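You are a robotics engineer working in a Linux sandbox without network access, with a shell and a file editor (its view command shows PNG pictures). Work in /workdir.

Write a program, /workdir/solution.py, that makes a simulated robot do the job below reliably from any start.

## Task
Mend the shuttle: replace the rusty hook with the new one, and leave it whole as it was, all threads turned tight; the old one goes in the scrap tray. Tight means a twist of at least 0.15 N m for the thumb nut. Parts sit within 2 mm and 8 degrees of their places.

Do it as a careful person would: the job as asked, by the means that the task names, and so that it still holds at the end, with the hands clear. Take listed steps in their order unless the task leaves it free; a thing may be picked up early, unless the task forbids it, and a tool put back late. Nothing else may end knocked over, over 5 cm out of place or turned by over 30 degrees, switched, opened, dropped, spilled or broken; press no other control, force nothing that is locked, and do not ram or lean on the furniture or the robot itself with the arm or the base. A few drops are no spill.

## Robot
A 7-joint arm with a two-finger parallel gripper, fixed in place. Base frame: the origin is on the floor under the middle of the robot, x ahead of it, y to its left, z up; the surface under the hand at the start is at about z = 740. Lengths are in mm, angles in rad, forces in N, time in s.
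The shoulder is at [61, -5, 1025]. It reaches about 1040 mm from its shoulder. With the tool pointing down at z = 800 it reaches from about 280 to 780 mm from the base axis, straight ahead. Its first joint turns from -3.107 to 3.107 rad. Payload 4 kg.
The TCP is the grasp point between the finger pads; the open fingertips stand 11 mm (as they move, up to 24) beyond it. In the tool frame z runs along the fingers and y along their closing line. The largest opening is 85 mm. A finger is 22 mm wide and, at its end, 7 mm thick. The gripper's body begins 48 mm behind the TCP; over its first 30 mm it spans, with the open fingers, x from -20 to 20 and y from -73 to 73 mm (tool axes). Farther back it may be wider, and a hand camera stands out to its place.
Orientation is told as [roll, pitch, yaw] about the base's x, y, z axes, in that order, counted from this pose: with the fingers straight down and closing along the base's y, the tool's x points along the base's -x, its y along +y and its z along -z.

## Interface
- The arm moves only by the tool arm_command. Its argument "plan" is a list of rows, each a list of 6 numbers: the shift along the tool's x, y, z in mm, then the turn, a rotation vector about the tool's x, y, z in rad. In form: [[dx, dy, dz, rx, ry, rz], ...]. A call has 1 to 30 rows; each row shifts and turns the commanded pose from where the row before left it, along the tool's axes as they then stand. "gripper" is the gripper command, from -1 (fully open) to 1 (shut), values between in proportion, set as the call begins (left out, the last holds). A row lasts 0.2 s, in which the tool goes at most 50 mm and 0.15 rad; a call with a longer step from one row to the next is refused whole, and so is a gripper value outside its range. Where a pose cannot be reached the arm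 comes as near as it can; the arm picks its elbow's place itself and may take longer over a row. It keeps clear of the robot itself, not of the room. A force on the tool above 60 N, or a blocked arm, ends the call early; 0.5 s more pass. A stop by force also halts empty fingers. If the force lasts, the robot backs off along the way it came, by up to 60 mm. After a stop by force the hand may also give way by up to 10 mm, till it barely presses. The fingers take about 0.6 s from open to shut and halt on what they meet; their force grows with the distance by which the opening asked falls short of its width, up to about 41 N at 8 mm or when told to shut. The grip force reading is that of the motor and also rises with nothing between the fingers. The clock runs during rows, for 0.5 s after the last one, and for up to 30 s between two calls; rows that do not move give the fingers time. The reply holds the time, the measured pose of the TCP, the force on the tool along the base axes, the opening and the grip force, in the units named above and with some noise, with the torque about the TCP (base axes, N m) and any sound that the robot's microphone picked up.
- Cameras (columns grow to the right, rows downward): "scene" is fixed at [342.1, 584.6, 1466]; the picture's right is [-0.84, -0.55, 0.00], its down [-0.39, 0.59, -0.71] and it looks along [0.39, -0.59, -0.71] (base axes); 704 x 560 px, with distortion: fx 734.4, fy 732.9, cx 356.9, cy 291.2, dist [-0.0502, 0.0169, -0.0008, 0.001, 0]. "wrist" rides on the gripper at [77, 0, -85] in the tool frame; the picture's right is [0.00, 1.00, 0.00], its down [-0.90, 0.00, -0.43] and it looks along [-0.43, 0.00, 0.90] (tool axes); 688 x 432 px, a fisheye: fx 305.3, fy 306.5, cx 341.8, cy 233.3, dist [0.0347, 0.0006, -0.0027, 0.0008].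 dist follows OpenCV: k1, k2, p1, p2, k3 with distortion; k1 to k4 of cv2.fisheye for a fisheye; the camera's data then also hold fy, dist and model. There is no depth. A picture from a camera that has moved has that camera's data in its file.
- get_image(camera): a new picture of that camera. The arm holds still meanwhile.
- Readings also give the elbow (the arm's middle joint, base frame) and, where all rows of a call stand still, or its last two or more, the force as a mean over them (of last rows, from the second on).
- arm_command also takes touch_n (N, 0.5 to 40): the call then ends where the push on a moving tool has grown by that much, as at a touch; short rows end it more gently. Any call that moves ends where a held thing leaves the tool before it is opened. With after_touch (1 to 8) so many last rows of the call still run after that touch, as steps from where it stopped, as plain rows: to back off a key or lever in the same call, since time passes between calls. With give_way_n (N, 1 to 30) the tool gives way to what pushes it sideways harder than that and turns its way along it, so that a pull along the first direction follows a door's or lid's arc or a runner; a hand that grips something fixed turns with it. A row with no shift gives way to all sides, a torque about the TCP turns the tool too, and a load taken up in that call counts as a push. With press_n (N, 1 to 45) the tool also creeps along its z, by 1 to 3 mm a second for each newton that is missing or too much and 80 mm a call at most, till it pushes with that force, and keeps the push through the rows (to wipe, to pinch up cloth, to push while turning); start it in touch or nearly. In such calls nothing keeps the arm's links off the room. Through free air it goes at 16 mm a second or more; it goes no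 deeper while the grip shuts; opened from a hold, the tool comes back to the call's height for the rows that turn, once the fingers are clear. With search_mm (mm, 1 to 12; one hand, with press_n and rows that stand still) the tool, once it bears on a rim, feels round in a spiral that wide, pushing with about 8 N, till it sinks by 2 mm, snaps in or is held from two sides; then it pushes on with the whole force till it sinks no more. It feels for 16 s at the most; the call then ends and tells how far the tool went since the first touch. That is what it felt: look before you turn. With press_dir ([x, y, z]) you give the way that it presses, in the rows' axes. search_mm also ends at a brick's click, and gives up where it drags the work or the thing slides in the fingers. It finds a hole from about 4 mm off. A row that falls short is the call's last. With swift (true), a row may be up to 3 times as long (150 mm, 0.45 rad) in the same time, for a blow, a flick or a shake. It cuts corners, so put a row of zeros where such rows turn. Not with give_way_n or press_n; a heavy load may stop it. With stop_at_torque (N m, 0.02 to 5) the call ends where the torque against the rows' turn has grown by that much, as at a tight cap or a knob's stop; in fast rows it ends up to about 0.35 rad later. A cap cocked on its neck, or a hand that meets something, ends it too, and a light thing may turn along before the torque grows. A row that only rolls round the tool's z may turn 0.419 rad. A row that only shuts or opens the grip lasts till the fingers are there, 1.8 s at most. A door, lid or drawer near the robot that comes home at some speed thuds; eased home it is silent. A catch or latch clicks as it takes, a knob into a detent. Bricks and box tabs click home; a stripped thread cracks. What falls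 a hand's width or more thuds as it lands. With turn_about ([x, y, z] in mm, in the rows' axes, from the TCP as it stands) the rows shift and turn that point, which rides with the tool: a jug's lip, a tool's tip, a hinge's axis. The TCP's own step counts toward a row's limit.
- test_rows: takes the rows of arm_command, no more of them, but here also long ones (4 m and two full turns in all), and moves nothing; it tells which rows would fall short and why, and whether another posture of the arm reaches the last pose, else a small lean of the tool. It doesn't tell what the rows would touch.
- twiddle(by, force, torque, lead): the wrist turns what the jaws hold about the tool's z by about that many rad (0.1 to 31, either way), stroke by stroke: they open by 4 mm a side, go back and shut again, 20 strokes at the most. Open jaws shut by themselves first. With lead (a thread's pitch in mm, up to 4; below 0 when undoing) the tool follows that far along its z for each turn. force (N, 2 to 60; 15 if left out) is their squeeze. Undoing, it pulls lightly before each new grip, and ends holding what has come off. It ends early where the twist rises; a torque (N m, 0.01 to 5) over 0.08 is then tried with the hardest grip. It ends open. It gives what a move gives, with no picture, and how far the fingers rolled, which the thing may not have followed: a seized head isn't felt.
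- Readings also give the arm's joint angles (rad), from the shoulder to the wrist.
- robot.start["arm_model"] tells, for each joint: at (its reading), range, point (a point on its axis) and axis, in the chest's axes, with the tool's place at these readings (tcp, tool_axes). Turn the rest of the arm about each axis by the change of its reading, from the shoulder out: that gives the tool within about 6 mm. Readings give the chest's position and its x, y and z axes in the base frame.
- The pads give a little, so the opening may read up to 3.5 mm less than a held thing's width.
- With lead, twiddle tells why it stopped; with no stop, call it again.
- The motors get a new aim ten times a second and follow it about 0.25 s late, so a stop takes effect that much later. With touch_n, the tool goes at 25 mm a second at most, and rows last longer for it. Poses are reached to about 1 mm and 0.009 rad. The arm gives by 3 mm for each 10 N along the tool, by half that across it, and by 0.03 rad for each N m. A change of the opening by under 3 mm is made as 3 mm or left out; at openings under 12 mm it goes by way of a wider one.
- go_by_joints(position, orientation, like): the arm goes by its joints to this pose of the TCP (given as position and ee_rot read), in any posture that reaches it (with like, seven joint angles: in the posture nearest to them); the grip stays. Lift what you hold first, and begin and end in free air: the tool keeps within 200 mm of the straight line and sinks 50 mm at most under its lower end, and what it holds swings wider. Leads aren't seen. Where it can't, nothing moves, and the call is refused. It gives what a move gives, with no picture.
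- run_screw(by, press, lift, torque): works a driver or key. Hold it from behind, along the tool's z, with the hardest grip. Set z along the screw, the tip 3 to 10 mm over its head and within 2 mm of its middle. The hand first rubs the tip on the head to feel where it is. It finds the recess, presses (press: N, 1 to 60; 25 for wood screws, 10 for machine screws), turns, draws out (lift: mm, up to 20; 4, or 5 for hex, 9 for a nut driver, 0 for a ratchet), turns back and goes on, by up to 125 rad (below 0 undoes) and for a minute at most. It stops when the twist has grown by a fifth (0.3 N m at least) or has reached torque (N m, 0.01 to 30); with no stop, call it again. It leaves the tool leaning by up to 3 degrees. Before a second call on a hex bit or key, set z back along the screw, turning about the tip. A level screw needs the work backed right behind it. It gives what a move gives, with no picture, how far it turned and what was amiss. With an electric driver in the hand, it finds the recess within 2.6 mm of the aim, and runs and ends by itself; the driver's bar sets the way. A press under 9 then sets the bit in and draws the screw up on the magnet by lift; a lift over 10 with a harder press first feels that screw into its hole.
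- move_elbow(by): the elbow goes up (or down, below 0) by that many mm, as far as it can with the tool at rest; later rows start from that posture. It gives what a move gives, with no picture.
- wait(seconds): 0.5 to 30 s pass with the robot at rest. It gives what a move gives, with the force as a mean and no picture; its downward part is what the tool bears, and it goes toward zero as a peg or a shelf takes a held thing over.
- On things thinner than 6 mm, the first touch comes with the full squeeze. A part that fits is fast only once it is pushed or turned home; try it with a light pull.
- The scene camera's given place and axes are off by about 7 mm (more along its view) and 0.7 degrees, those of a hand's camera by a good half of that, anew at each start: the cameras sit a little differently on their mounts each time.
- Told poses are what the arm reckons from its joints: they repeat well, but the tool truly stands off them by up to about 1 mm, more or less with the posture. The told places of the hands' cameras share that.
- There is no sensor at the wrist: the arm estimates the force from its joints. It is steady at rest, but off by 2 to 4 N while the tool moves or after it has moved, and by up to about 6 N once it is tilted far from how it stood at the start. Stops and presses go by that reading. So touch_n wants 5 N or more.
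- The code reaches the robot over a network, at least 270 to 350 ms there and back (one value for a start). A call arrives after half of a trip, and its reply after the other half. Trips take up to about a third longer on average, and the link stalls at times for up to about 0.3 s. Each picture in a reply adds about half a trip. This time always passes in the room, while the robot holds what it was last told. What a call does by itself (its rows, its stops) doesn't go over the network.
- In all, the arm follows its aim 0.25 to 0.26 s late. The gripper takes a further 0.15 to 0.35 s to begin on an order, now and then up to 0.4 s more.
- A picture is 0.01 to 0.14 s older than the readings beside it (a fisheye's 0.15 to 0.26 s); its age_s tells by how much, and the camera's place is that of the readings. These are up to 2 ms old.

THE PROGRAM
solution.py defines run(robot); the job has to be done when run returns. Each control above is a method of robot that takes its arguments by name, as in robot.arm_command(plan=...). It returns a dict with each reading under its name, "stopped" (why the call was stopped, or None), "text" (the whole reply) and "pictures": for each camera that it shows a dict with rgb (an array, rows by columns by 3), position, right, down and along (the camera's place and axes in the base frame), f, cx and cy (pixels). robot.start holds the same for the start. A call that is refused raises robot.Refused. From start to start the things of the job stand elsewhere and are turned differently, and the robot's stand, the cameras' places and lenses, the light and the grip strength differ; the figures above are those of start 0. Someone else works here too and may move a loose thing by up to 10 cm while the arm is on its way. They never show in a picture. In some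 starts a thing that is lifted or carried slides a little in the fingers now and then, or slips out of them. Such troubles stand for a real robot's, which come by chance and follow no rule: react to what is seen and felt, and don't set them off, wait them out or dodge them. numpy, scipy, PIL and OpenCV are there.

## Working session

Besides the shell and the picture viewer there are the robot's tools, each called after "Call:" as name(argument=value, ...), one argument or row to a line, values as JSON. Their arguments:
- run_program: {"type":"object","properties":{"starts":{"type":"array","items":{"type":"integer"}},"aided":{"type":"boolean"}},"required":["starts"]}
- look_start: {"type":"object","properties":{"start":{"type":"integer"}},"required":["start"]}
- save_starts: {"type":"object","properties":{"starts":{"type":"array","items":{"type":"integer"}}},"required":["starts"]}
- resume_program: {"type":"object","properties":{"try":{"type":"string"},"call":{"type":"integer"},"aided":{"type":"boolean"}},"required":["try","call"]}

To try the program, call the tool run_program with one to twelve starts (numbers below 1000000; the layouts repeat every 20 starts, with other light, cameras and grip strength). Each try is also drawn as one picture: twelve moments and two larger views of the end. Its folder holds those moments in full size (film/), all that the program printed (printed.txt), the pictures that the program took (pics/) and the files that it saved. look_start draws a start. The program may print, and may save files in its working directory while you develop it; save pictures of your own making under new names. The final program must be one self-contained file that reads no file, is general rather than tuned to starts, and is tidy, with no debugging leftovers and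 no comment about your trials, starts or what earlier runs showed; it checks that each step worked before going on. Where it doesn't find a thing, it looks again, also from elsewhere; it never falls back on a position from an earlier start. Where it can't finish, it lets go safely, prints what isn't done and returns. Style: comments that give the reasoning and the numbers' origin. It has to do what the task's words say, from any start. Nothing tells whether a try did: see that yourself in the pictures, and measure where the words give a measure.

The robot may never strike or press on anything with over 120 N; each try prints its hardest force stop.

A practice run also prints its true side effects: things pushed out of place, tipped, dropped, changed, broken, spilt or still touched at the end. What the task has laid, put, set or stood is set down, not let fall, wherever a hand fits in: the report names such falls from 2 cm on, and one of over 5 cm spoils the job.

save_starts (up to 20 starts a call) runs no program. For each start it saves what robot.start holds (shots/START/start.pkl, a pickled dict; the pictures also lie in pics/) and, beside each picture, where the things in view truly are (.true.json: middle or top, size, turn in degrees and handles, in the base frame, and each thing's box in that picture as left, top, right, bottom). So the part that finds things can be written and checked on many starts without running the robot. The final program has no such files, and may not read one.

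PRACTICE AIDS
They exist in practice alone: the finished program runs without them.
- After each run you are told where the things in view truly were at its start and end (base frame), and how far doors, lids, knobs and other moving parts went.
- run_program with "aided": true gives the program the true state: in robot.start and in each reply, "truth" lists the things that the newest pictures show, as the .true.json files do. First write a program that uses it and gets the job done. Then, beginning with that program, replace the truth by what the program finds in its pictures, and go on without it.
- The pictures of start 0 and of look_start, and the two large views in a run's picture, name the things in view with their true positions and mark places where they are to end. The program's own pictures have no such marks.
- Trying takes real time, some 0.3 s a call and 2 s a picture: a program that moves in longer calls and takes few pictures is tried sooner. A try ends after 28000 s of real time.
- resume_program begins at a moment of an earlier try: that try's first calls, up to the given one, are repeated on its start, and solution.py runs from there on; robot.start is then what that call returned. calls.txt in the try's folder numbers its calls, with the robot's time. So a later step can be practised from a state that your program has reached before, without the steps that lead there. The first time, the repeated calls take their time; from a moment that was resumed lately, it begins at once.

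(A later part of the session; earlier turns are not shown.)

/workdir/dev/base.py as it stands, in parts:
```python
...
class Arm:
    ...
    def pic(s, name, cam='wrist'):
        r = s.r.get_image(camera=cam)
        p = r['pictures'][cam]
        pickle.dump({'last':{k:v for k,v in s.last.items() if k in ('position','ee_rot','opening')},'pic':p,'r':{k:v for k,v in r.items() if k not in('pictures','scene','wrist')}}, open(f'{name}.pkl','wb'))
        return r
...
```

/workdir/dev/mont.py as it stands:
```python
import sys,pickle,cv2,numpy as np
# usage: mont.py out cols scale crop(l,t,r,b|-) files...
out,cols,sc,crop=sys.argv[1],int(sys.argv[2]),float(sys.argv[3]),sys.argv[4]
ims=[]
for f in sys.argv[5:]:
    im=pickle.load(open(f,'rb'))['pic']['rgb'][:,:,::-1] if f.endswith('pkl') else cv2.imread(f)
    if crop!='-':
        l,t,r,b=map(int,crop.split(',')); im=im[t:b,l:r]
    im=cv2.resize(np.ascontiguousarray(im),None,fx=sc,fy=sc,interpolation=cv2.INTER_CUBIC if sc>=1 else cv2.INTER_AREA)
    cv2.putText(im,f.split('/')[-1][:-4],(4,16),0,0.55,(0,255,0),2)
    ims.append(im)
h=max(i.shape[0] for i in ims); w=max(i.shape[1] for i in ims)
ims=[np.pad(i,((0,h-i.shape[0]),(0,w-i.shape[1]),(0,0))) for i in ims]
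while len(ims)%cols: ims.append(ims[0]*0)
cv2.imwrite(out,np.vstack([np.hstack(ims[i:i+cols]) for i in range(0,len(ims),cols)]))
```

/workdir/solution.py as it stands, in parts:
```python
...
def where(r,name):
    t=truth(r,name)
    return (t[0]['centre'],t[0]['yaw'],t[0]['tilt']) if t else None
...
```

Call:
run_program(
  starts=[0,2,3,6,7,9,10,11,12,15,16,18],
  aided=true,
)

```text
start 0: the program ran to its end; ended at 91 s after 67 calls; force stops 0; side effects: none; picture: runs/011_start0/film.png
truly, at the start (base frame, mm): new hook middle [704.0, -95.0, 770.0], turned -90.0 degrees; race cover middle [708.0, 55.0, 792.0], turned -90.0 degrees; bobbin holder middle [715.0, 55.0, 793.0], turned -90.0 degrees; thumb nut middle [708.0, 105.0, 797.0], turned -90.0 degrees; thumb nut middle [708.0, 5.0, 797.0], turned -90.0 degrees; rusty hook middle [712.0, 55.0, 788.0], turned -90.0 degrees; scrap top [710.0, 280.0, 757.0], turned -90.0 degrees; shuttle race middle [708.0, 55.0, 776.0], turned -90.0 degrees
truly, at the end (base frame, mm): new hook middle [674.0, -175.0, 762.0], turned -89.0 degrees; shuttle bobbin middle [653.0, -56.0, 759.0], turned -90.0 degrees; race cover middle [708.0, 55.0, 792.0], turned -90.0 degrees; bobbin holder middle [695.0, 175.0, 761.0], turned -90.0 degrees; thumb nut middle [708.0, 105.0, 797.0], turned -90.0 degrees; thumb nut middle [708.0, 5.0, 797.0], turned -90.0 degrees; rusty hook middle [711.0, 55.0, 788.0], turned -88.0 degrees; scrap top [710.0, 280.0, 757.0], turned -90.0 degrees; scrap tray middle [710.0, 280.0, 764.0], turned -90.0 degrees; shuttle race middle [708.0, 55.0, 776.0], turned -90.0 degrees; shuttle repair board middle [770.0, 55.0, 750.0], turned -90.0 degrees; shuttle leaflet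 middle [1041.0, 50.0, 873.0], turned -90.0 degrees

start 2: the program ran to its end; ended at 88 s after 67 calls; force stops 0; side effects: none; picture: runs/011_start2/film.png
truly, at the start (base frame, mm): new hook middle [654.0, 5.0, 770.0], turned -90.0 degrees; race cover middle [658.0, 155.0, 792.0], turned -90.0 degrees; bobbin holder middle [665.0, 155.0, 793.0], turned -90.0 degrees; thumb nut middle [658.0, 205.0, 797.0], turned -90.0 degrees; thumb nut middle [658.0, 105.0, 797.0], turned -90.0 degrees; rusty hook middle [662.0, 155.0, 788.0], turned -90.0 degrees; scrap top [660.0, 380.0, 757.0], turned -90.0 degrees
truly, at the end (base frame, mm): new hook middle [624.0, -76.0, 762.0], turned -90.0 degrees; shuttle bobbin middle [603.0, 45.0, 759.0], turned -90.0 degrees; race cover middle [658.0, 155.0, 792.0], turned -90.0 degrees; bobbin holder middle [645.0, 275.0, 761.0], turned -90.0 degrees; thumb nut middle [658.0, 205.0, 797.0], turned -90.0 degrees; thumb nut middle [658.0, 105.0, 797.0], turned -90.0 degrees; rusty hook middle [661.0, 155.0, 788.0], turned -90.0 degrees; scrap top [660.0, 380.0, 757.0], turned -90.0 degrees; scrap tray middle [660.0, 380.0, 764.0], turned -90.0 degrees; shuttle race middle [658.0, 155.0, 776.0], turned -90.0 degrees; shuttle repair board middle [720.0, 155.0, 750.0], turned -90.0 degrees; shuttle leaflet middle [984.0, 130.0, 873.0], turned -89.0 degrees

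start 3: the program ran to its end; ended at 89 s after 67 calls; force stops 0; side effects: none; picture: runs/011_start3/film.png
truly, at the start (base frame, mm): new hook middle [654.0, -95.0, 770.0], turned -90.0 degrees; race cover middle [658.0, 55.0, 792.0], turned -90.0 degrees; bobbin holder middle [665.0, 55.0, 793.0], turned -90.0 degrees; thumb nut middle [658.0, 105.0, 797.0], turned -90.0 degrees; thumb nut middle [658.0, 5.0, 797.0], turned -90.0 degrees; rusty hook middle [662.0, 55.0, 788.0], turned -90.0 degrees; scrap top [660.0, 280.0, 757.0], turned -90.0 degrees; scrap tray middle [660.0, 280.0, 764.0], turned -90.0 degrees; shuttle race middle [658.0, 55.0, 776.0], turned -90.0 degrees
truly, at the end (base frame, mm): new hook middle [625.0, -176.0, 762.0], turned -89.0 degrees; shuttle bobbin middle [602.0, -55.0, 759.0], turned -89.0 degrees; race cover middle [658.0, 55.0, 792.0], turned -90.0 degrees; bobbin holder middle [646.0, 175.0, 761.0], turned -90.0 degrees; thumb nut middle [658.0, 105.0, 797.0], turned -90.0 degrees; thumb nut middle [658.0, 5.0, 797.0], turned -90.0 degrees; rusty hook middle [661.0, 55.0, 788.0], turned -90.0 degrees; scrap top [660.0, 280.0, 757.0], turned -90.0 degrees; scrap tray middle [660.0, 280.0, 764.0], turned -90.0 degrees; shuttle race middle [658.0, 55.0, 776.0], turned -90.0 degrees; shuttle repair board middle [720.0, 55.0, 750.0], turned -90.0 degrees; shuttle leaflet middle [980.0, 55.0, 873.0], turned -90.0 degrees

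start 6: the program ran to its end; ended at 89 s after 67 calls; force stops 0; side effects: none; picture: runs/011_start6/film.png
truly, at the start (base frame, mm): new hook middle [654.0, -95.0, 770.0], turned -90.0 degrees; race cover middle [658.0, 55.0, 792.0], turned -90.0 degrees; bobbin holder middle [665.0, 55.0, 793.0], turned -90.0 degrees; thumb nut middle [658.0, 105.0, 797.0], turned -90.0 degrees; thumb nut middle [658.0, 5.0, 797.0], turned -90.0 degrees; rusty hook middle [662.0, 55.0, 788.0], turned -90.0 degrees; scrap top [660.0, 280.0, 757.0], turned -90.0 degrees
truly, at the end (base frame, mm): new hook middle [625.0, -176.0, 762.0], turned -90.0 degrees; shuttle bobbin middle [602.0, -55.0, 759.0], turned -90.0 degrees; race cover middle [658.0, 55.0, 792.0], turned -90.0 degrees; bobbin holder middle [645.0, 175.0, 761.0], turned -90.0 degrees; thumb nut middle [658.0, 105.0, 797.0], turned -90.0 degrees; thumb nut middle [658.0, 5.0, 797.0], turned -90.0 degrees; rusty hook middle [661.0, 55.0, 788.0], turned -91.0 degrees; scrap top [660.0, 280.0, 757.0], turned -90.0 degrees; scrap tray middle [660.0, 280.0, 764.0], turned -90.0 degrees; shuttle race middle [658.0, 55.0, 776.0], turned -90.0 degrees; shuttle repair board middle [720.0, 55.0, 750.0], turned -90.0 degrees; shuttle leaflet middle [984.0, 62.0, 873.0], turned -89.0 degrees

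start 7: the program ran to its end; ended at 92 s after 67 calls; force stops 0; side effects: none; picture: runs/011_start7/film.png
truly, at the start (base frame, mm): new hook middle [604.0, -195.0, 770.0], turned -90.0 degrees; race cover middle [608.0, -45.0, 792.0], turned -90.0 degrees; bobbin holder middle [615.0, -45.0, 793.0], turned -90.0 degrees; thumb nut middle [608.0, 5.0, 797.0], turned -90.0 degrees; thumb nut middle [608.0, -95.0, 797.0], turned -90.0 degrees; rusty hook middle [612.0, -45.0, 788.0], turned -90.0 degrees; scrap top [610.0, 180.0, 757.0], turned -90.0 degrees; shuttle race middle [608.0, -45.0, 776.0], turned -90.0 degrees; shuttle repair board middle [670.0, -45.0, 750.0], turned -90.0 degrees; scrap tray middle [610.0, 180.0, 764.0], turned -90.0 degrees
truly, at the end (base frame, mm): new hook middle [574.0, -274.0, 762.0], turned -89.0 degrees; shuttle bobbin middle [552.0, -155.0, 759.0], turned -91.0 degrees; race cover middle [608.0, -45.0, 792.0], turned -90.0 degrees; bobbin holder middle [596.0, 75.0, 761.0], turned -90.0 degrees; thumb nut middle [608.0, 5.0, 797.0], turned -90.0 degrees; thumb nut middle [608.0, -95.0, 797.0], turned -90.0 degrees; rusty hook middle [611.0, -45.0, 788.0], turned -90.0 degrees; scrap top [610.0, 180.0, 757.0], turned -90.0 degrees; scrap tray middle [610.0, 180.0, 764.0], turned -90.0 degrees; shuttle race middle [608.0, -45.0, 776.0], turned -90.0 degrees; shuttle repair board middle [670.0, -45.0, 750.0], turned -90.0 degrees; shuttle leaflet middle [939.0, -34.0, 873.0], turned -91.0 degrees

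start 9: the program ran to its end; ended at 90 s after 67 calls; force stops 0; side effects: none; picture: runs/011_start9/film.png
truly, at the start (base frame, mm): new hook middle [604.0, -95.0, 770.0], turned -90.0 degrees; race cover middle [608.0, 55.0, 792.0], turned -90.0 degrees; bobbin holder middle [615.0, 55.0, 793.0], turned -90.0 degrees; thumb nut middle [608.0, 105.0, 797.0], turned -90.0 degrees; thumb nut middle [608.0, 5.0, 797.0], turned -90.0 degrees; rusty hook middle [612.0, 55.0, 788.0], turned -90.0 degrees; scrap top [610.0, 280.0, 757.0], turned -90.0 degrees; shuttle race middle [608.0, 55.0, 776.0], turned -90.0 degrees; shuttle repair board middle [670.0, 55.0, 750.0], turned -90.0 degrees
truly, at the end (base frame, mm): new hook middle [574.0, -176.0, 762.0], turned -89.0 degrees; shuttle bobbin middle [553.0, -56.0, 759.0], turned -90.0 degrees; race cover middle [608.0, 55.0, 792.0], turned -90.0 degrees; bobbin holder middle [595.0, 174.0, 761.0], turned -90.0 degrees; thumb nut middle [608.0, 105.0, 797.0], turned -90.0 degrees; thumb nut middle [608.0, 5.0, 797.0], turned -90.0 degrees; rusty hook middle [611.0, 55.0, 788.0], turned -89.0 degrees; scrap top [610.0, 280.0, 757.0], turned -90.0 degrees; scrap tray middle [610.0, 280.0, 764.0], turned -90.0 degrees; shuttle race middle [608.0, 55.0, 776.0], turned -90.0 degrees; shuttle repair board middle [670.0, 55.0, 750.0], turned -90.0 degrees; shuttle leaflet middle [933.0, 52.0, 873.0], turned -91.0 degrees

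start 10: the program ran to its end; ended at 93 s after 67 calls; force stops 0; side effects: none; picture: runs/011_start10/film.png
truly, at the start (base frame, mm): new hook middle [754.0, -195.0, 770.0], turned -90.0 degrees; race cover middle [758.0, -45.0, 792.0], turned -90.0 degrees; bobbin holder middle [765.0, -45.0, 793.0], turned -90.0 degrees; thumb nut middle [758.0, 5.0, 797.0], turned -90.0 degrees; thumb nut middle [758.0, -95.0, 797.0], turned -90.0 degrees; rusty hook middle [762.0, -45.0, 788.0], turned -90.0 degrees; scrap top [760.0, 180.0, 757.0], turned -90.0 degrees; shuttle race middle [758.0, -45.0, 776.0], turned -90.0 degrees
truly, at the end (base frame, mm): new hook middle [725.0, -276.0, 762.0], turned -90.0 degrees; shuttle bobbin middle [704.0, -155.0, 759.0], turned -92.0 degrees; race cover middle [758.0, -45.0, 792.0], turned -90.0 degrees; bobbin holder middle [746.0, 75.0, 761.0], turned -90.0 degrees; thumb nut middle [758.0, 5.0, 797.0], turned -90.0 degrees; thumb nut middle [758.0, -95.0, 797.0], turned -90.0 degrees; rusty hook middle [762.0, -45.0, 788.0], turned -90.0 degrees; scrap top [760.0, 180.0, 757.0], turned -90.0 degrees; scrap tray middle [760.0, 180.0, 764.0], turned -90.0 degrees; shuttle race middle [758.0, -45.0, 776.0], turned -90.0 degrees; shuttle repair board middle [820.0, -45.0, 750.0], turned -90.0 degrees; shuttle leaflet middle [1086.0, -47.0, 873.0], turned -90.0 degrees

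start 11: the program ran to its end; ended at 90 s after 67 calls; force stops 0; side effects: none; picture: runs/011_start11/film.png
truly, at the start (base frame, mm): new hook middle [654.0, -145.0, 770.0], turned -90.0 degrees; race cover middle [658.0, 5.0, 792.0], turned -90.0 degrees; bobbin holder middle [665.0, 5.0, 793.0], turned -90.0 degrees; thumb nut middle [658.0, 55.0, 797.0], turned -90.0 degrees; thumb nut middle [658.0, -45.0, 797.0], turned -90.0 degrees; rusty hook middle [662.0, 5.0, 788.0], turned -90.0 degrees; scrap top [660.0, 230.0, 757.0], turned -90.0 degrees
truly, at the end (base frame, mm): new hook middle [625.0, -226.0, 762.0], turned -90.0 degrees; shuttle bobbin middle [603.0, -105.0, 759.0], turned -90.0 degrees; race cover middle [658.0, 5.0, 792.0], turned -90.0 degrees; bobbin holder middle [646.0, 125.0, 761.0], turned -90.0 degrees; thumb nut middle [658.0, 55.0, 797.0], turned -90.0 degrees; thumb nut middle [658.0, -45.0, 797.0], turned -90.0 degrees; rusty hook middle [661.0, 5.0, 788.0], turned -90.0 degrees; scrap top [660.0, 230.0, 757.0], turned -90.0 degrees; scrap tray middle [660.0, 230.0, 764.0], turned -90.0 degrees; shuttle race middle [658.0, 5.0, 776.0], turned -90.0 degrees; shuttle repair board middle [720.0, 5.0, 750.0], turned -90.0 degrees; shuttle leaflet middle [989.0, 61.0, 873.0], turned -90.0 degrees

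start 12: the program ran to its end; ended at 93 s after 67 calls; force stops 0; side effects: none; picture: runs/011_start12/film.png
truly, at the start (base frame, mm): new hook middle [604.0, -95.0, 770.0], turned -90.0 degrees; race cover middle [608.0, 55.0, 792.0], turned -90.0 degrees; bobbin holder middle [615.0, 55.0, 793.0], turned -90.0 degrees; thumb nut middle [608.0, 105.0, 797.0], turned -90.0 degrees; thumb nut middle [608.0, 5.0, 797.0], turned -90.0 degrees; rusty hook middle [612.0, 55.0, 788.0], turned -90.0 degrees; scrap top [610.0, 280.0, 757.0], turned -90.0 degrees; shuttle race middle [608.0, 55.0, 776.0], turned -90.0 degrees; shuttle repair board middle [670.0, 55.0, 750.0], turned -90.0 degrees; scrap tray middle [610.0, 280.0, 764.0], turned -90.0 degrees
truly, at the end (base frame, mm): new hook middle [575.0, -175.0, 762.0], turned -90.0 degrees; shuttle bobbin middle [553.0, -55.0, 759.0], turned -90.0 degrees; race cover middle [608.0, 55.0, 792.0], turned -90.0 degrees; bobbin holder middle [595.0, 175.0, 761.0], turned -90.0 degrees; thumb nut middle [608.0, 105.0, 797.0], turned -90.0 degrees; thumb nut middle [608.0, 5.0, 797.0], turned -90.0 degrees; rusty hook middle [611.0, 55.0, 788.0], turned -90.0 degrees; scrap top [610.0, 280.0, 757.0], turned -90.0 degrees; scrap tray middle [610.0, 280.0, 764.0], turned -90.0 degrees; shuttle race middle [608.0, 55.0, 776.0], turned -90.0 degrees; shuttle repair board middle [670.0, 55.0, 750.0], turned -90.0 degrees; shuttle leaflet middle [934.0, 67.0, 873.0], turned -90.0 degrees

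start 15: the program ran to its end; ended at 90 s after 67 calls; force stops 0; side effects: none; picture: runs/011_start15/film.png
truly, at the start (base frame, mm): new hook middle [654.0, -195.0, 770.0], turned -90.0 degrees; race cover middle [658.0, -45.0, 792.0], turned -90.0 degrees; bobbin holder middle [665.0, -45.0, 793.0], turned -90.0 degrees; thumb nut middle [658.0, 5.0, 797.0], turned -90.0 degrees; thumb nut middle [658.0, -95.0, 797.0], turned -90.0 degrees; rusty hook middle [662.0, -45.0, 788.0], turned -90.0 degrees; scrap top [660.0, 180.0, 757.0], turned -90.0 degrees
truly, at the end (base frame, mm): new hook middle [625.0, -275.0, 762.0], turned -89.0 degrees; shuttle bobbin middle [603.0, -155.0, 759.0], turned -90.0 degrees; race cover middle [658.0, -45.0, 792.0], turned -90.0 degrees; bobbin holder middle [645.0, 75.0, 761.0], turned -90.0 degrees; thumb nut middle [658.0, 5.0, 797.0], turned -90.0 degrees; thumb nut middle [658.0, -95.0, 797.0], turned -90.0 degrees; rusty hook middle [661.0, -45.0, 788.0], turned -91.0 degrees; scrap top [660.0, 180.0, 757.0], turned -90.0 degrees; scrap tray middle [660.0, 180.0, 764.0], turned -90.0 degrees; shuttle race middle [658.0, -45.0, 776.0], turned -90.0 degrees; shuttle repair board middle [720.0, -45.0, 750.0], turned -90.0 degrees; shuttle leaflet middle [992.0, -35.0, 873.0], turned -91.0 degrees

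start 16: the program ran to its end; ended at 94 s after 67 calls; force stops 0; side effects: none; picture: runs/011_start16/film.png
truly, at the start (base frame, mm): new hook middle [604.0, -145.0, 770.0], turned -90.0 degrees; race cover middle [608.0, 5.0, 792.0], turned -90.0 degrees; bobbin holder middle [615.0, 5.0, 793.0], turned -90.0 degrees; thumb nut middle [608.0, 55.0, 797.0], turned -90.0 degrees; thumb nut middle [608.0, -45.0, 797.0], turned -90.0 degrees; rusty hook middle [612.0, 5.0, 788.0], turned -90.0 degrees; scrap top [610.0, 230.0, 757.0], turned -90.0 degrees; scrap tray middle [610.0, 230.0, 764.0], turned -90.0 degrees
truly, at the end (base frame, mm): new hook middle [575.0, -225.0, 762.0], turned -91.0 degrees; shuttle bobbin middle [553.0, -105.0, 759.0], turned -91.0 degrees; race cover middle [608.0, 5.0, 792.0], turned -90.0 degrees; bobbin holder middle [595.0, 125.0, 761.0], turned -90.0 degrees; thumb nut middle [608.0, 55.0, 797.0], turned -90.0 degrees; thumb nut middle [608.0, -45.0, 797.0], turned -90.0 degrees; rusty hook middle [611.0, 6.0, 788.0], turned -91.0 degrees; scrap top [610.0, 230.0, 757.0], turned -90.0 degrees; scrap tray middle [610.0, 230.0, 764.0], turned -90.0 degrees; shuttle race middle [608.0, 5.0, 776.0], turned -90.0 degrees; shuttle repair board middle [670.0, 5.0, 750.0], turned -90.0 degrees; shuttle leaflet middle [939.0, 9.0, 873.0], turned -91.0 degrees

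start 18: the program ran to its end; ended at 92 s after 67 calls; force stops 0; side effects: none; picture: runs/011_start18/film.png
truly, at the start (base frame, mm): new hook middle [604.0, -145.0, 770.0], turned -90.0 degrees; race cover middle [608.0, 5.0, 792.0], turned -90.0 degrees; bobbin holder middle [615.0, 5.0, 793.0], turned -90.0 degrees; thumb nut middle [608.0, 55.0, 797.0], turned -90.0 degrees; thumb nut middle [608.0, -45.0, 797.0], turned -90.0 degrees; rusty hook middle [612.0, 5.0, 788.0], turned -90.0 degrees; scrap top [610.0, 230.0, 757.0], turned -90.0 degrees; scrap tray middle [610.0, 230.0, 764.0], turned -90.0 degrees
truly, at the end (base frame, mm): new hook middle [575.0, -226.0, 762.0], turned -89.0 degrees; shuttle bobbin middle [553.0, -106.0, 759.0], turned -89.0 degrees; race cover middle [608.0, 5.0, 792.0], turned -90.0 degrees; bobbin holder middle [595.0, 125.0, 761.0], turned -89.0 degrees; thumb nut middle [608.0, 55.0, 797.0], turned -90.0 degrees; thumb nut middle [608.0, -45.0, 797.0], turned -90.0 degrees; rusty hook middle [612.0, 5.0, 788.0], turned -89.0 degrees; scrap top [610.0, 230.0, 757.0], turned -90.0 degrees; scrap tray middle [610.0, 230.0, 764.0], turned -90.0 degrees; shuttle race middle [608.0, 5.0, 776.0], turned -90.0 degrees; shuttle repair board middle [670.0, 5.0, 750.0], turned -90.0 degrees; shuttle leaflet middle [930.0, 5.0, 873.0], turned -90.0 degrees
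```

```bash
cd /workdir; for d in runs/011_*; do echo $d; grep -E "in hand|hook|put|carry" $d/log.txt | grep -vE "carry.*None \[\]" | sed 's/   in hand//; s/array//' | tr '\n' ' ' | cut -c1-700; echo; done
```

```text
runs/011_start0
 (([  8.2,  -0.6, -22.9]), (-90.0, 1))  (([  5.9,  -0.5, -25.8]), (-90.0, 0))   put -0.6999999999999318 24.3  (([ -0.3,  -0.3, -24.7]), (-90.0, 0))  (([ -1. ,   0.4, -24.9]), (-90.0, 0))   put -0.5 20.3 hook 700.0 -95.0 770.0 0.0  (([  4.5,   0.1, -24. ]), (-89.0, 0))  (([  3.8,  -0.6, -24.8]), (-89.0, 0))   put 0.7999999999999545 5.1 

runs/011_start10
 (([  7.6,   0.5, -22.7]), (-90.0, 0))  (([  6.9,   0.1, -26.4]), (-90.0, 0))   put 0.5 24.3  (([ -1. ,   0.5, -26.5]), (-92.0, 0))  (([ -1.9,   0. , -28.4]), (-92.0, 0))   put 0.2999999999999545 20.5 hook 750.0 -195.0 770.0 0.0  (([  4.7,   0.1, -23.5]), (-90.0, 0))  (([  3.7,  -0.4, -24. ]), (-90.0, 0))   put 0.39999999999997726 5.3 

runs/011_start11
 (([  8. ,  -0.4, -24.1]), (-90.0, 0))  (([  7.1,   0. , -23.4]), (-90.0, 0))   put 0.6000000000000227 24.4  (([  0.1,  -0.7, -25.3]), (-90.0, 0))  (([ -1.2,  -0.2, -24.9]), (-90.0, 0))   put 0.20000000000004547 20.4 hook 650.0 -145.0 770.0 0.0  (([  4.8,  -0.8, -22.6]), (-90.0, 0))  (([  3.3,   0. , -23.2]), (-90.0, 0))   put 0.10000000000002274 5.2 

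runs/011_start12
 (([  7.1,  -0.1, -22.9]), (-90.0, 0))  (([  6.9,   0.1, -23.1]), (-90.0, 0))   put 0.10000000000002274 24.4  (([ -0.7,   0.2, -24.8]), (-90.0, 0))  (([ -0.5,   0. , -24.1]), (-90.0, 0))   put -0.7999999999999545 20.4 hook 600.0 -95.0 770.0 0.0  (([  4.6,  -0.3, -22.9]), (-90.0, 0))  (([  3.7,  -0.1, -22.5]), (-90.0, 0))   put -0.5 5.2 

runs/011_start15
 (([  7.3,   0.2, -23.3]), (-90.0, 1))  (([  7. ,   0.2, -23.5]), (-90.0, 1))   put 0.20000000000004547 24.3  (([ -0.7,  -0.1, -23.9]), (-90.0, 0))  (([ -1.1,   0. , -24.3]), (-90.0, 0))   put -0.20000000000004547 20.5 hook 650.0 -195.0 770.0 0.0  (([  4.4,  -0.4, -22.9]), (-89.0, 0))  (([  4.1,   0.1, -23. ]), (-89.0, 0))   put 0.5 5.1 

runs/011_start16
 (([  7. ,   1. , -23.7]), (-90.0, 0))  (([  7.2,   0.5, -23.8]), (-90.0, 1))   put 0.40000000000009095 24.3  (([ -0.6,  -0.4, -25.1]), (-90.0, 0))  (([ -1. ,  -0.8, -25. ]), (-90.0, 0))   put -0.2999999999999545 20.4 hook 600.0 -145.0 770.0 0.0  (([  4.9,   1. , -23.2]), (-91.0, 0))  (([  4.1,   0.1, -23.5]), (-91.0, 0))   put -0.39999999999997726 5.1 

runs/011_start18
 (([  6.6,  -0.1, -23.5]), (-90.0, 0))  (([  6.2,  -0.3, -23.1]), (-89.0, 0))   put 0.0 24.4  (([ -0.1,  -1. , -25.8]), (-89.0, 1))  (([ -0.4,  -1.1, -25.9]), (-89.0, 0))   put 0.2999999999999545 20.4 hook 600.0 -145.0 770.0 0.0  (([  5.2,  -1. , -22.8]), (-89.0, 0))  (([  3.8,  -0.8, -23.6]), (-89.0, 0))   put -0.20000000000004547 5.2 

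runs/011_start2
 (([  7.1,   0. , -22.5]), (-90.0, 0))  (([  5.8,  -0.6, -26. ]), (-90.0, 0))   put -0.2999999999999545 24.3  (([  0.4,  -0.1, -25.1]), (-90.0, 0))  (([ -0.9,  -0.1, -25.1]), (-90.0, 0))   put -0.20000000000004547 20.5 hook 650.0 5.0 770.0 0.0  (([  4.1,  -0.7, -22.5]), (-90.0, 0))  (([  3.9,   0.3, -23.9]), (-90.0, 0))   put 0.0 5.1 

runs/011_start3
 (([  7.6,  -1.2, -23.9]), (-90.0, 0))  (([  7.3,  -0.2, -26.1]), (-90.0, 0))   put 0.10000000000002274 24.4  (([ -0.9,  -0.8, -24.7]), (-89.0, 1))  (([ -1.4,  -1.4, -25.5]), (-89.0, 0))   put 0.20000000000004547 20.5 hook 650.0 -95.0 770.0 0.0  (([  4.3,  -0.8, -23.6]), (-89.0, 0))  (([  3.8,  -1.1, -23.8]), (-89.0, 0))   put -0.10000000000002274 5.3 

runs/011_start6
 (([  7.4,   0.1, -23. ]), (-90.0, 0))  (([  6.4,  -0.4, -23.5]), (-90.0, 0))   put 0.3000000000000682 24.5  (([ -1. ,   0.3, -24.6]), (-90.0, 0))  (([ -0.7,  -0.4, -23.7]), (-90.0, 0))   put -0.7000000000000455 20.5 hook 650.0 -95.0 770.0 0.0  (([  4.8,  -0.5, -22.5]), (-90.0, 0))  (([  4.2,   0. , -22.8]), (-90.0, 0))   put -0.5 5.2 

runs/011_start7
 (([  8.6,  -0.4, -23.7]), (-90.0, 0))  (([  7.8,  -0.1, -24.8]), (-90.0, 0))   put 0.40000000000009095 24.5  (([ -1.2,  -0.1, -25.2]), (-90.0, 0))  (([ -1.6,   0. , -25.9]), (-90.0, 0))   put 0.6000000000000227 20.3 hook 600.0 -195.0 770.0 0.0  (([  4.2,   0.4, -23.5]), (-89.0, 0))  (([  3.2,   0. , -24.4]), (-89.0, 0))   put 0.20000000000004547 5.2 

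runs/011_start9
 (([  7.1,  -0.9, -23.7]), (-90.0, 1))  (([  7. ,  -0.6, -25. ]), (-90.0, 1))   put 0.40000000000009095 24.3  (([  0.2,  -1. , -24.8]), (-90.0, 0))  (([ -0.6,  -0.8, -24.7]), (-90.0, 0))   put -0.6000000000000227 20.5 hook 600.0 -95.0 770.0 0.0  (([  5.7,  -0.8, -22.8]), (-89.0, 0))  (([  4.5,  -0.9, -23.1]), (-89.0, 0))   put -0.10000000000002274 5.1 
```

```bash
cd /workdir; python3 dev/mont.py pics/a.png 4 1.2 140,40,540,340 runs/011_start{0,2,3,6,7,9,10,11,12,15,16,18}/kp.pkl runs/011_start{0,6,10,15}/v1.pkl runs/011_start{0,6,10,15}/hp.pkl
```

```text
(no output)
```

View /workdir/pics/a.png

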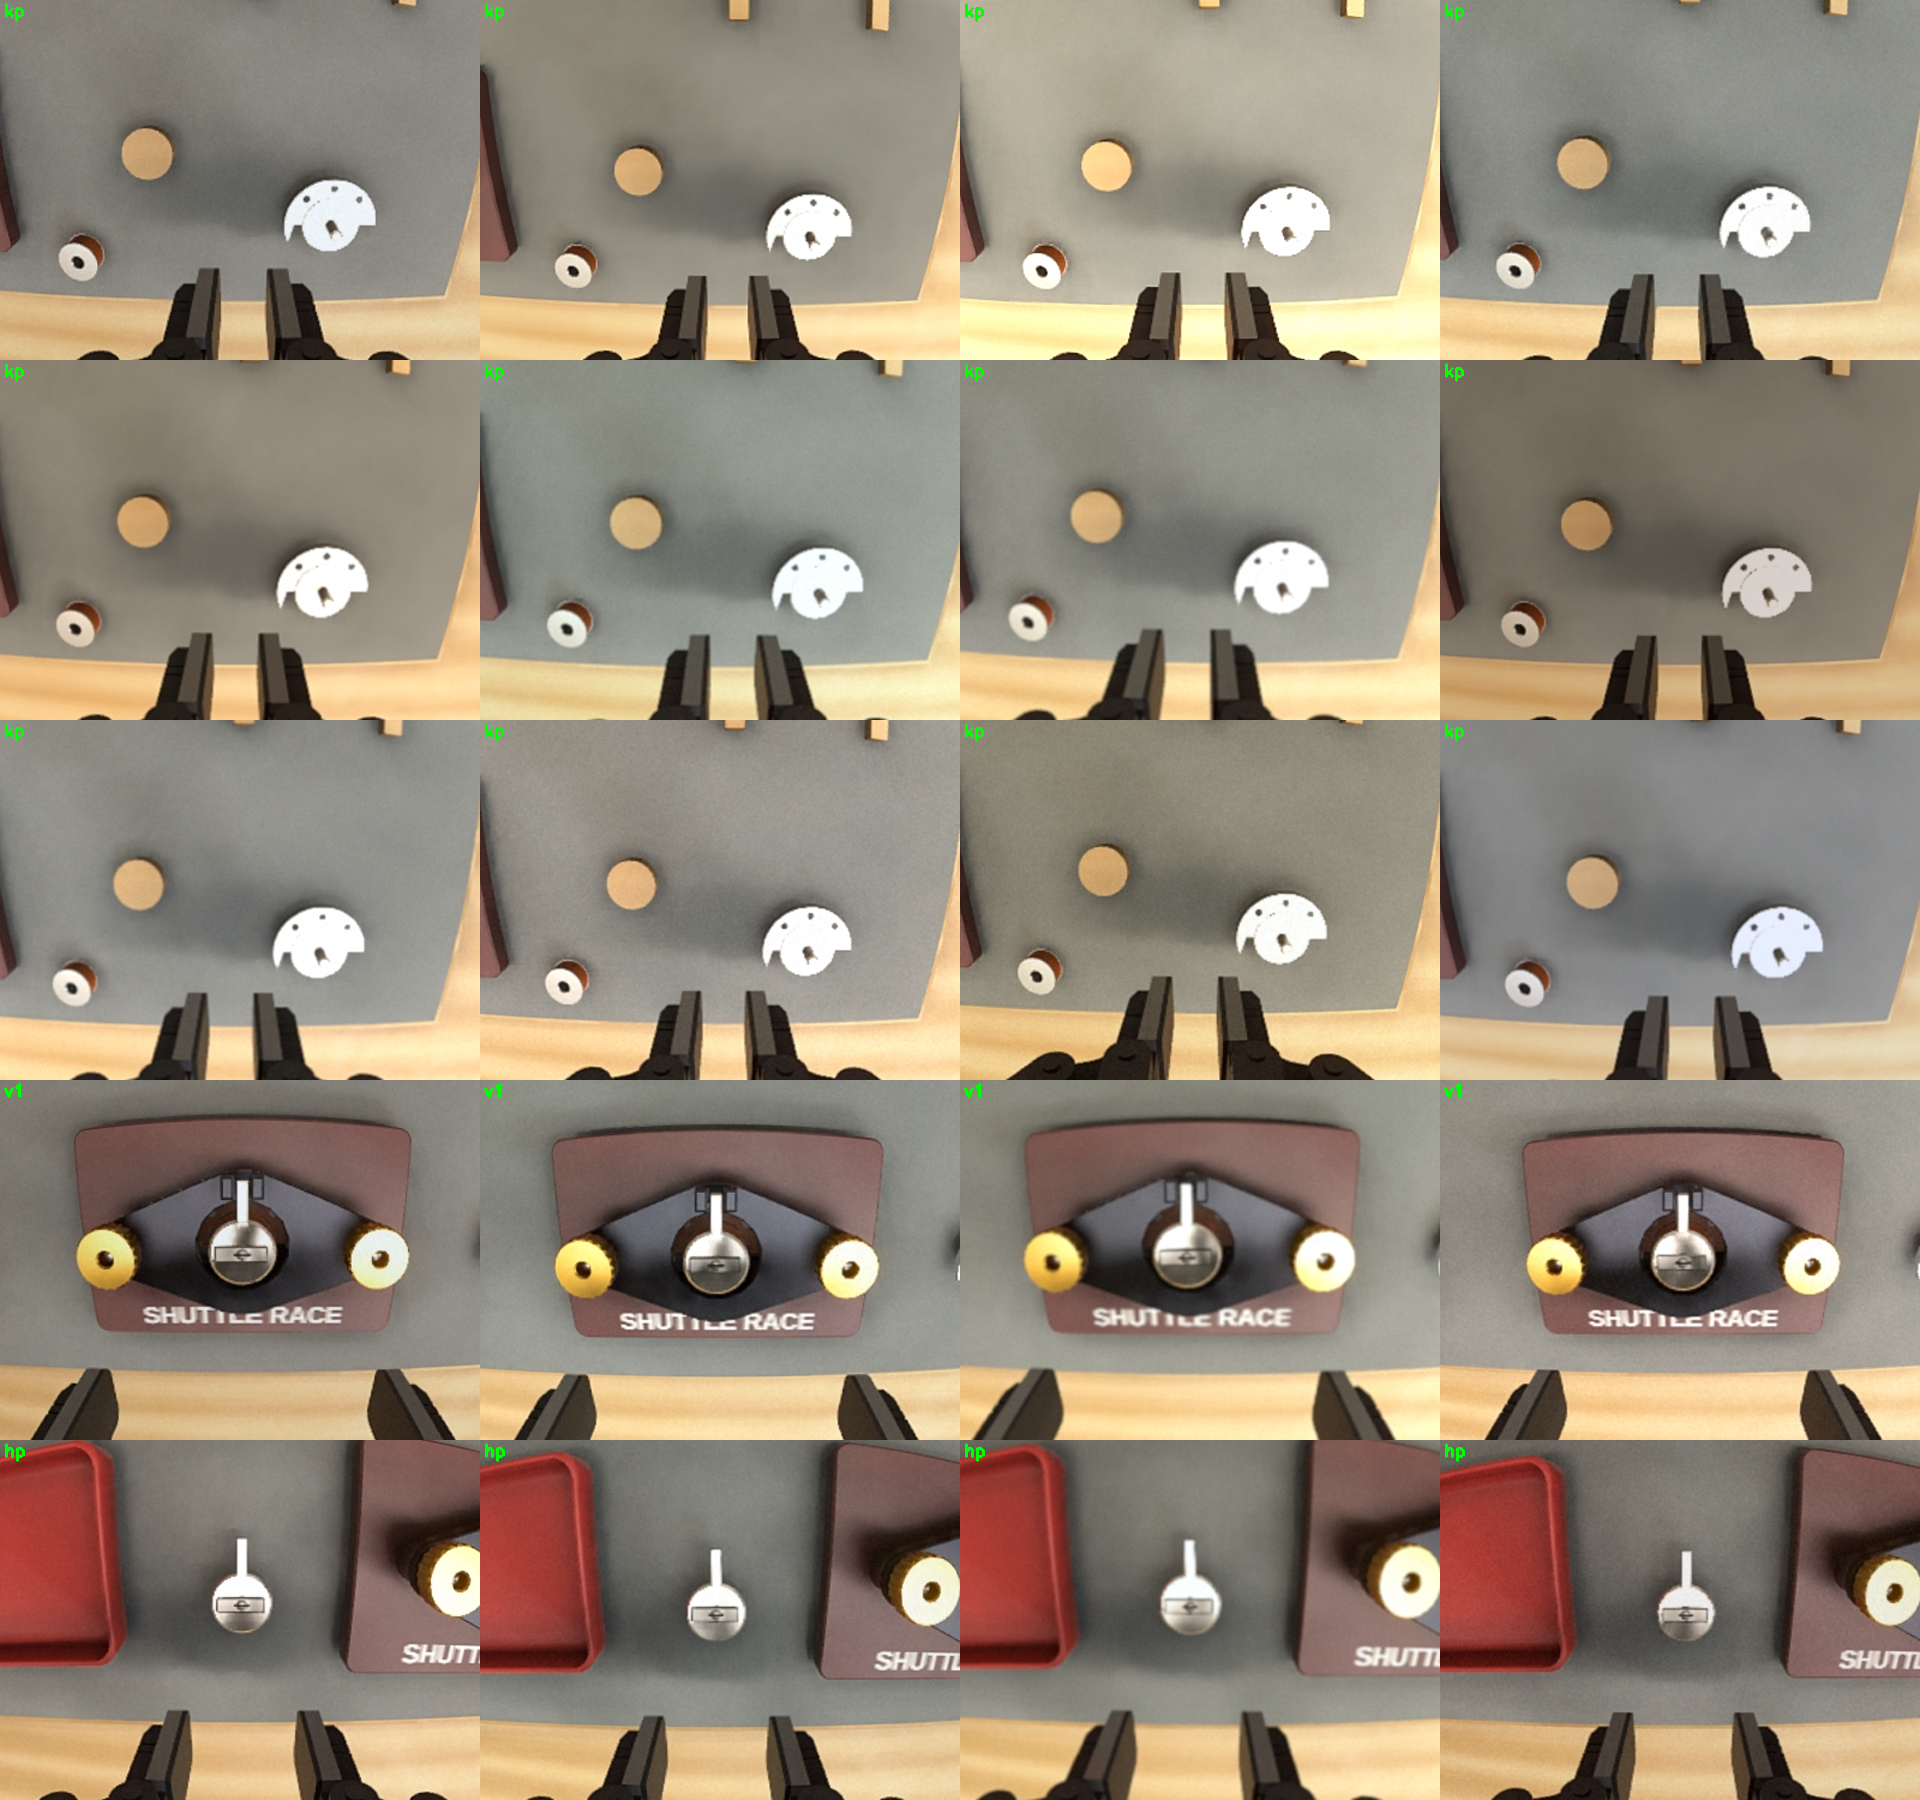

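```bash
cd /workdir; cat > dev/vis0.py <<'EOF'
import numpy as np, cv2, pickle, glob
from scipy.spatial.transform import Rotation as Rot
from scipy.optimize import least_squares
np.set_printoptions(suppress=True, precision=2, linewidth=200)
DOWN = np.diag([-1.0, 1.0, -1.0])
class View:
    def __init__(s, pic, fix=np.zeros(7)):
        s.pic=pic; s.rgb=pic['rgb'].astype(np.float32); s.set(fix)
        s.soft=cv2.GaussianBlur(np.sqrt(s.rgb+8)*16,(0,0),0.7)
    def set(s,fix):
        p=s.pic; A=np.array([p['right'],p['down'],p['along']]).T
        s.place=np.array(p['position'])+A@fix[:3]; s.axes=A@Rot.from_rotvec(fix[3:6]).as_matrix(); s.k=1+fix[6]
    def project(s,P):
        p=s.pic; q=(P-s.place)@s.axes
        r=np.hypot(q[...,0],q[...,1])+1e-9; t=np.arctan2(r,q[...,2]); k=p['dist']; t2=t*t
        d=s.k*t*(1+t2*(k[0]+t2*(k[1]+t2*(k[2]+t2*k[3]))))/r
        return np.stack([p['cx']+p['f']*d*q[...,0],p['cy']+p['fy']*d*q[...,1]],-1)
    def ortho(s,c,z,hx,hy,res):
        xs=np.arange(hx,-hx-1e-6,-res); ys=np.arange(hy,-hy-1e-6,-res)
        X,Y=np.meshgrid(xs+c[0],ys+c[1],indexing='ij')
        uv=s.project(np.stack([X,Y,X*0+z],-1)).astype(np.float32)
        return cv2.remap(s.rgb,uv[...,0],uv[...,1],cv2.INTER_CUBIC)
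def arc(cx,cy,z,r,a0=0,a1=360,ds=1.5):
    n=max(8,int(np.radians(a1-a0)*r/ds)); return arcn(cx,cy,z,r,a0,a1,n)
def arcn(cx,cy,z,r,a0,a1,n):
    a=np.radians(a0+(np.arange(n)+.5)/n*(a1-a0))
    return np.c_[cx+r*np.cos(a),cy+r*np.sin(a),0*a+z,np.cos(a),np.sin(a),0*a]
def linen(p,q,z,n):
    p=np.array(p,float);q=np.array(q,float); t=(np.arange(n)+.5)/n; d=(q-p)/np.linalg.norm(q-p)
    return np.c_[p+t[:,None]*(q-p),0*t+z,0*t+d[1],0*t-d[0],0*t]
def placed(M,pose):
    R=Rot.from_rotvec([0,0,pose[3]]).as_matrix()
    return M[:,:3]@R.T+pose[:3], M[:,3:]@R.T
def edges(v,P,N,reach):
    u=v.project(P); t=v.project(P+0.2*np.cross([0,0,1],N))-u
    n=np.c_[t[:,1],-t[:,0]]; n/=np.linalg.norm(n,axis=1)[:,None]
    s=np.arange(-reach-1,reach+1.01,0.25)
    g=(u[:,None]+s[None,:,None]*n[:,None]).astype(np.float32)
    prof=cv2.remap(v.soft,g[...,0],g[...,1],cv2.INTER_CUBIC)
    G=np.linalg.norm(prof[:,4:]-prof[:,:-4],axis=2); s=s[2:-2]
    pk=(G[:,1:-1]>=G[:,:-2])&(G[:,1:-1]>G[:,2:])
    sc=np.where(pk,G[:,1:-1]*np.exp(-0.5*(s[1:-1]/reach*1.3)**2),0)
    i=sc.argmax(1)+1; k=np.arange(len(u))
    a,b,c=G[k,i-1],G[k,i],G[k,i+1]
    off=s[i]+0.25*np.clip(0.5*(a-c)/(a-2*b+c-1e-9),-.5,.5)
    w=np.clip((b-4)/10,0,1)*(sc.max(1)>0)
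    return u+off[:,None]*n,n,w,off
def load(f): return pickle.load(open(f,'rb'))
EOF
cat > dev/ba.py <<'EOF'
from vis0 import *
import json,sys
D0=dict(pz=14.,px=50.,py=75.,nz=51.,nr=12.,hr=2.6,kz=48.,kr=12.3,ny=50.)
def model(d):
    M=[linen((d['px'],-66),(d['px'],66),d['pz'],40),linen((-d['px'],66),(-d['px'],-66),d['pz'],40),
       linen((42,d['py']),(-42,d['py']),d['pz'],30),linen((-42,-d['py']),(42,-d['py']),d['pz'],30)]
    for s in (1,-1): M+=[arcn(0,s*d['ny'],d['nz'],d['nr'],0,360,48),arcn(0,s*d['ny'],d['nz'],d['hr'],0,360,12)]
    M+=[arcn(0,0,d['kz'],d['kr'],20,340,40)]
    return np.vstack(M)
starts=sorted(glob.glob('../runs/011_start*'))
free=['pz','px','py','nr','hr','kz','kr']
res=[]
for R in starts:
    ds=[load(f'{R}/v{i}.pkl') for i in range(6)]; vs=[View(d['pic']) for d in ds]
    c=[t for t in ds[0]['r']['truth'] if t['name']=='race cover'][0]['centre']
    # start: align nuts by colour-free search on the camera offset
    x=np.r_[np.zeros(7),c[0],c[1],0,[D0[k] for k in free]]
    def unpack(x):
        d=dict(D0); d.update(zip(free,x[10:])); return x[:7],np.array([x[7],x[8],753,x[9]]),model(d)
    for it,reach in enumerate([14,12,10,8,6,4,3,2,1.5,1.5]):
        fix,pose,M=unpack(x); P,N=placed(M,pose); obs=[]
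        for v in vs: v.set(fix); obs.append(edges(v,P,N,reach))
        def f(x):
            fix,pose,M=unpack(x); P,N=placed(M,pose); out=[]
            for v,(e,n,w,_) in zip(vs,obs): v.set(fix); out.append(w*((v.project(P)-e)*n).sum(1))
            out.append((x[10:]-[D0[k] for k in free])*(0.1 if it>4 else 30)); out.append([x[6]*(10 if it>4 and len(sys.argv)>1 else 1e4)])
            return np.concatenate(out)
        r=least_squares(f,x,loss='cauchy' if it>3 else 'soft_l1',f_scale=max(0.3,reach/4),x_scale='jac',max_nfev=8); x=r.x
    print(R[-7:],'t',x[:3],'r',x[3:6]*1000,'k%.3f'%x[6],'c',x[7:9]-c[:2],'%.2f'%np.degrees(x[9]),x[10:],'med %.2f'%np.median(abs(r.fun)))
    res.append(x); np.save(R+'/fix.npy',x)
print(free,np.mean(res,0)[10:],np.std(res,0)[10:])
EOF
cd dev; time python3 ba.py f
```

```text
_start0 t [-0.43  2.45  5.06] r [ 1.1   1.44 -2.89] k-0.006 c [-0.21  0.83] 0.20 [15.86 49.44 73.43 11.41  3.29 45.33 12.27] med 0.28
start10 t [6.5  3.04 0.93] r [ 3.65 -6.36 -3.27] k0.013 c [0.39 0.37] -0.05 [15.66 49.62 73.4  11.59  3.14 46.52 12.35] med 0.23
start11 t [ 1.11 -1.49 -0.15] r [-7.42  0.28 -0.25] k-0.008 c [ 0.39 -0.27] 0.14 [14.48 49.9  74.06 11.42  3.24 45.01 12.32] med 0.23
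start12 t [ 2.83  1.03 -1.08] r [ 4.93 10.37  1.58] k0.002 c [ 0.85 -0.26] 0.09 [15.17 49.64 73.68 11.51  3.11 45.97 12.26] med 0.27
start15 t [ 0.04  0.69 -3.98] r [ 1.64 -3.15 -3.93] k-0.007 c [ 0.65 -1.15] 0.05 [15.5  49.59 73.89 11.45  3.2  45.64 12.29] med 0.29
start16 t [ 3.3   6.8  -2.28] r [-6.07 -5.69  7.15] k0.005 c [ 0.29 -0.97] -0.59 [15.16 49.76 73.69 11.44  3.23 45.71 12.24] med 0.24
start18 t [-2.46 -0.66  1.91] r [-3.24 -7.78 -5.5 ] k0.000 c [-1.47  1.28] 0.25 [14.55 49.92 73.98 11.47  3.18 45.47 12.35] med 0.24
_start2 t [ -1.22  -2.2  -11.04] r [-3.33 -5.51  1.84] k-0.005 c [0.19 0.76] -0.05 [14.71 49.84 73.98 11.47  3.22 45.28 12.23] med 0.28
_start3 t [ 0.42  1.2  -4.15] r [ 3.85 -1.88 12.18] k0.008 c [-0.56  0.06] -0.52 [14.42 49.88 73.86 11.49  3.18 45.64 12.24] med 0.25
_start6 t [1.42 0.37 0.28] r [2.78 5.22 2.33] k-0.003 c [-0.73  0.22] -0.13 [14.83 49.72 73.88 11.42  3.25 45.42 12.36] med 0.25
_start7 t [ 2.09 -0.52  0.27] r [-8.28  4.15 -4.92] k0.001 c [-0.13  0.79] 0.07 [15.52 49.6  73.68 11.49  3.17 45.61 12.37] med 0.20
_start9 t [-3.91 -0.58  1.25] r [-3.25  1.62  0.55] k0.003 c [-0.57  1.08] -0.18 [14.96 49.61 73.68 11.51  3.16 45.79 12.39] med 0.26
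['pz', 'px', 'py', 'nr', 'hr', 'kz', 'kr'] [15.07 49.71 73.77 11.47  3.2  45.61 12.31] [0.47 0.14 0.2  0.05 0.05 0.37 0.05]
real	0m9.430s
user	0m18.173s
sys	0m0.148s
```

```bash
cd /workdir/dev; cat > ba1.py <<'EOF'
from vis0 import *
exec(open('ba.py').read().split("starts=")[0].replace("pz=14.,px=50.,py=75.,nz=51.,nr=12.,hr=2.6,kz=48.,kr=12.3","pz=15.,px=49.7,py=73.8,nz=51.,nr=11.47,hr=3.2,kz=45.6,kr=12.3"))
fs=['003_start1/p0','003_start1/p1','003_start1/p3','003_start1/p6','004_start1/p0','004_start1/p1']
vs=[View(load(f'../runs/{f}.pkl')['pic']) for f in fs]; M=model(D0); x=np.r_[np.zeros(7),608,-45,0]
for it,reach in enumerate([12,10,8,6,4,3,2,1.5,1.5]):
    P,N=placed(M,[x[7],x[8],753,x[9]]); obs=[]
    for v in vs: v.set(x[:7]); obs.append(edges(v,P,N,reach))
    def f(x):
        P,N=placed(M,[x[7],x[8],753,x[9]]); out=[[x[6]*300]]
        for v,(e,n,w,_) in zip(vs,obs): v.set(x[:7]); out.append(w*((v.project(P)-e)*n).sum(1))
        return np.concatenate(out)
    r=least_squares(f,x,loss='cauchy',f_scale=max(.3,reach/4),x_scale='jac',max_nfev=8); x=r.x
print(x[:3],x[3:7]*1000,x[7:9],np.degrees(x[9]),np.median(abs(r.fun))); np.save('fix1.npy',x)
ims=[]
for f,c,z,hx,hy in [('008_start1/s1',(608,-45),785,30,62),('008_start1/c5',(708.5,-45),758,30,62),('008_start1/s2',(600,-195),767,30,30),('008_start1/r1',(608,-45),797,30,31.9),('006_start1/h1',(563,75),766.6,30,30),('007_start1/c1',(608,-45),800,30,31.9)]:
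    v=View(load(f'../runs/{f}.pkl')['pic'],x[:7]); im=np.clip(v.ortho(c,z,hx,hy,0.125),0,255).astype(np.uint8)[:,:,::-1].copy()
    for k in range(-60,61,5):
        for j in range(-30,31,5):
            cv2.circle(im,(int((hy-k)*8),int((hx-j)*8)),2 if (k==0 or j==0) else 1,(0,255,0),-1)
    ims.append(im)
r2=np.hstack(ims[2:]); r1=np.hstack(ims[:2]); w=min(r1.shape[1],r2.shape[1])
cv2.imwrite('../pics/a.png',np.vstack([r1[:,:w],r2[:,:w]]))
EOF
python3 ba1.py
```

```text
[-2.98 -0.88  4.4 ] [-7.18  5.92 -3.29 -6.38] [608.76 -45.96] -0.12061260834905439 0.32466883256371626
```

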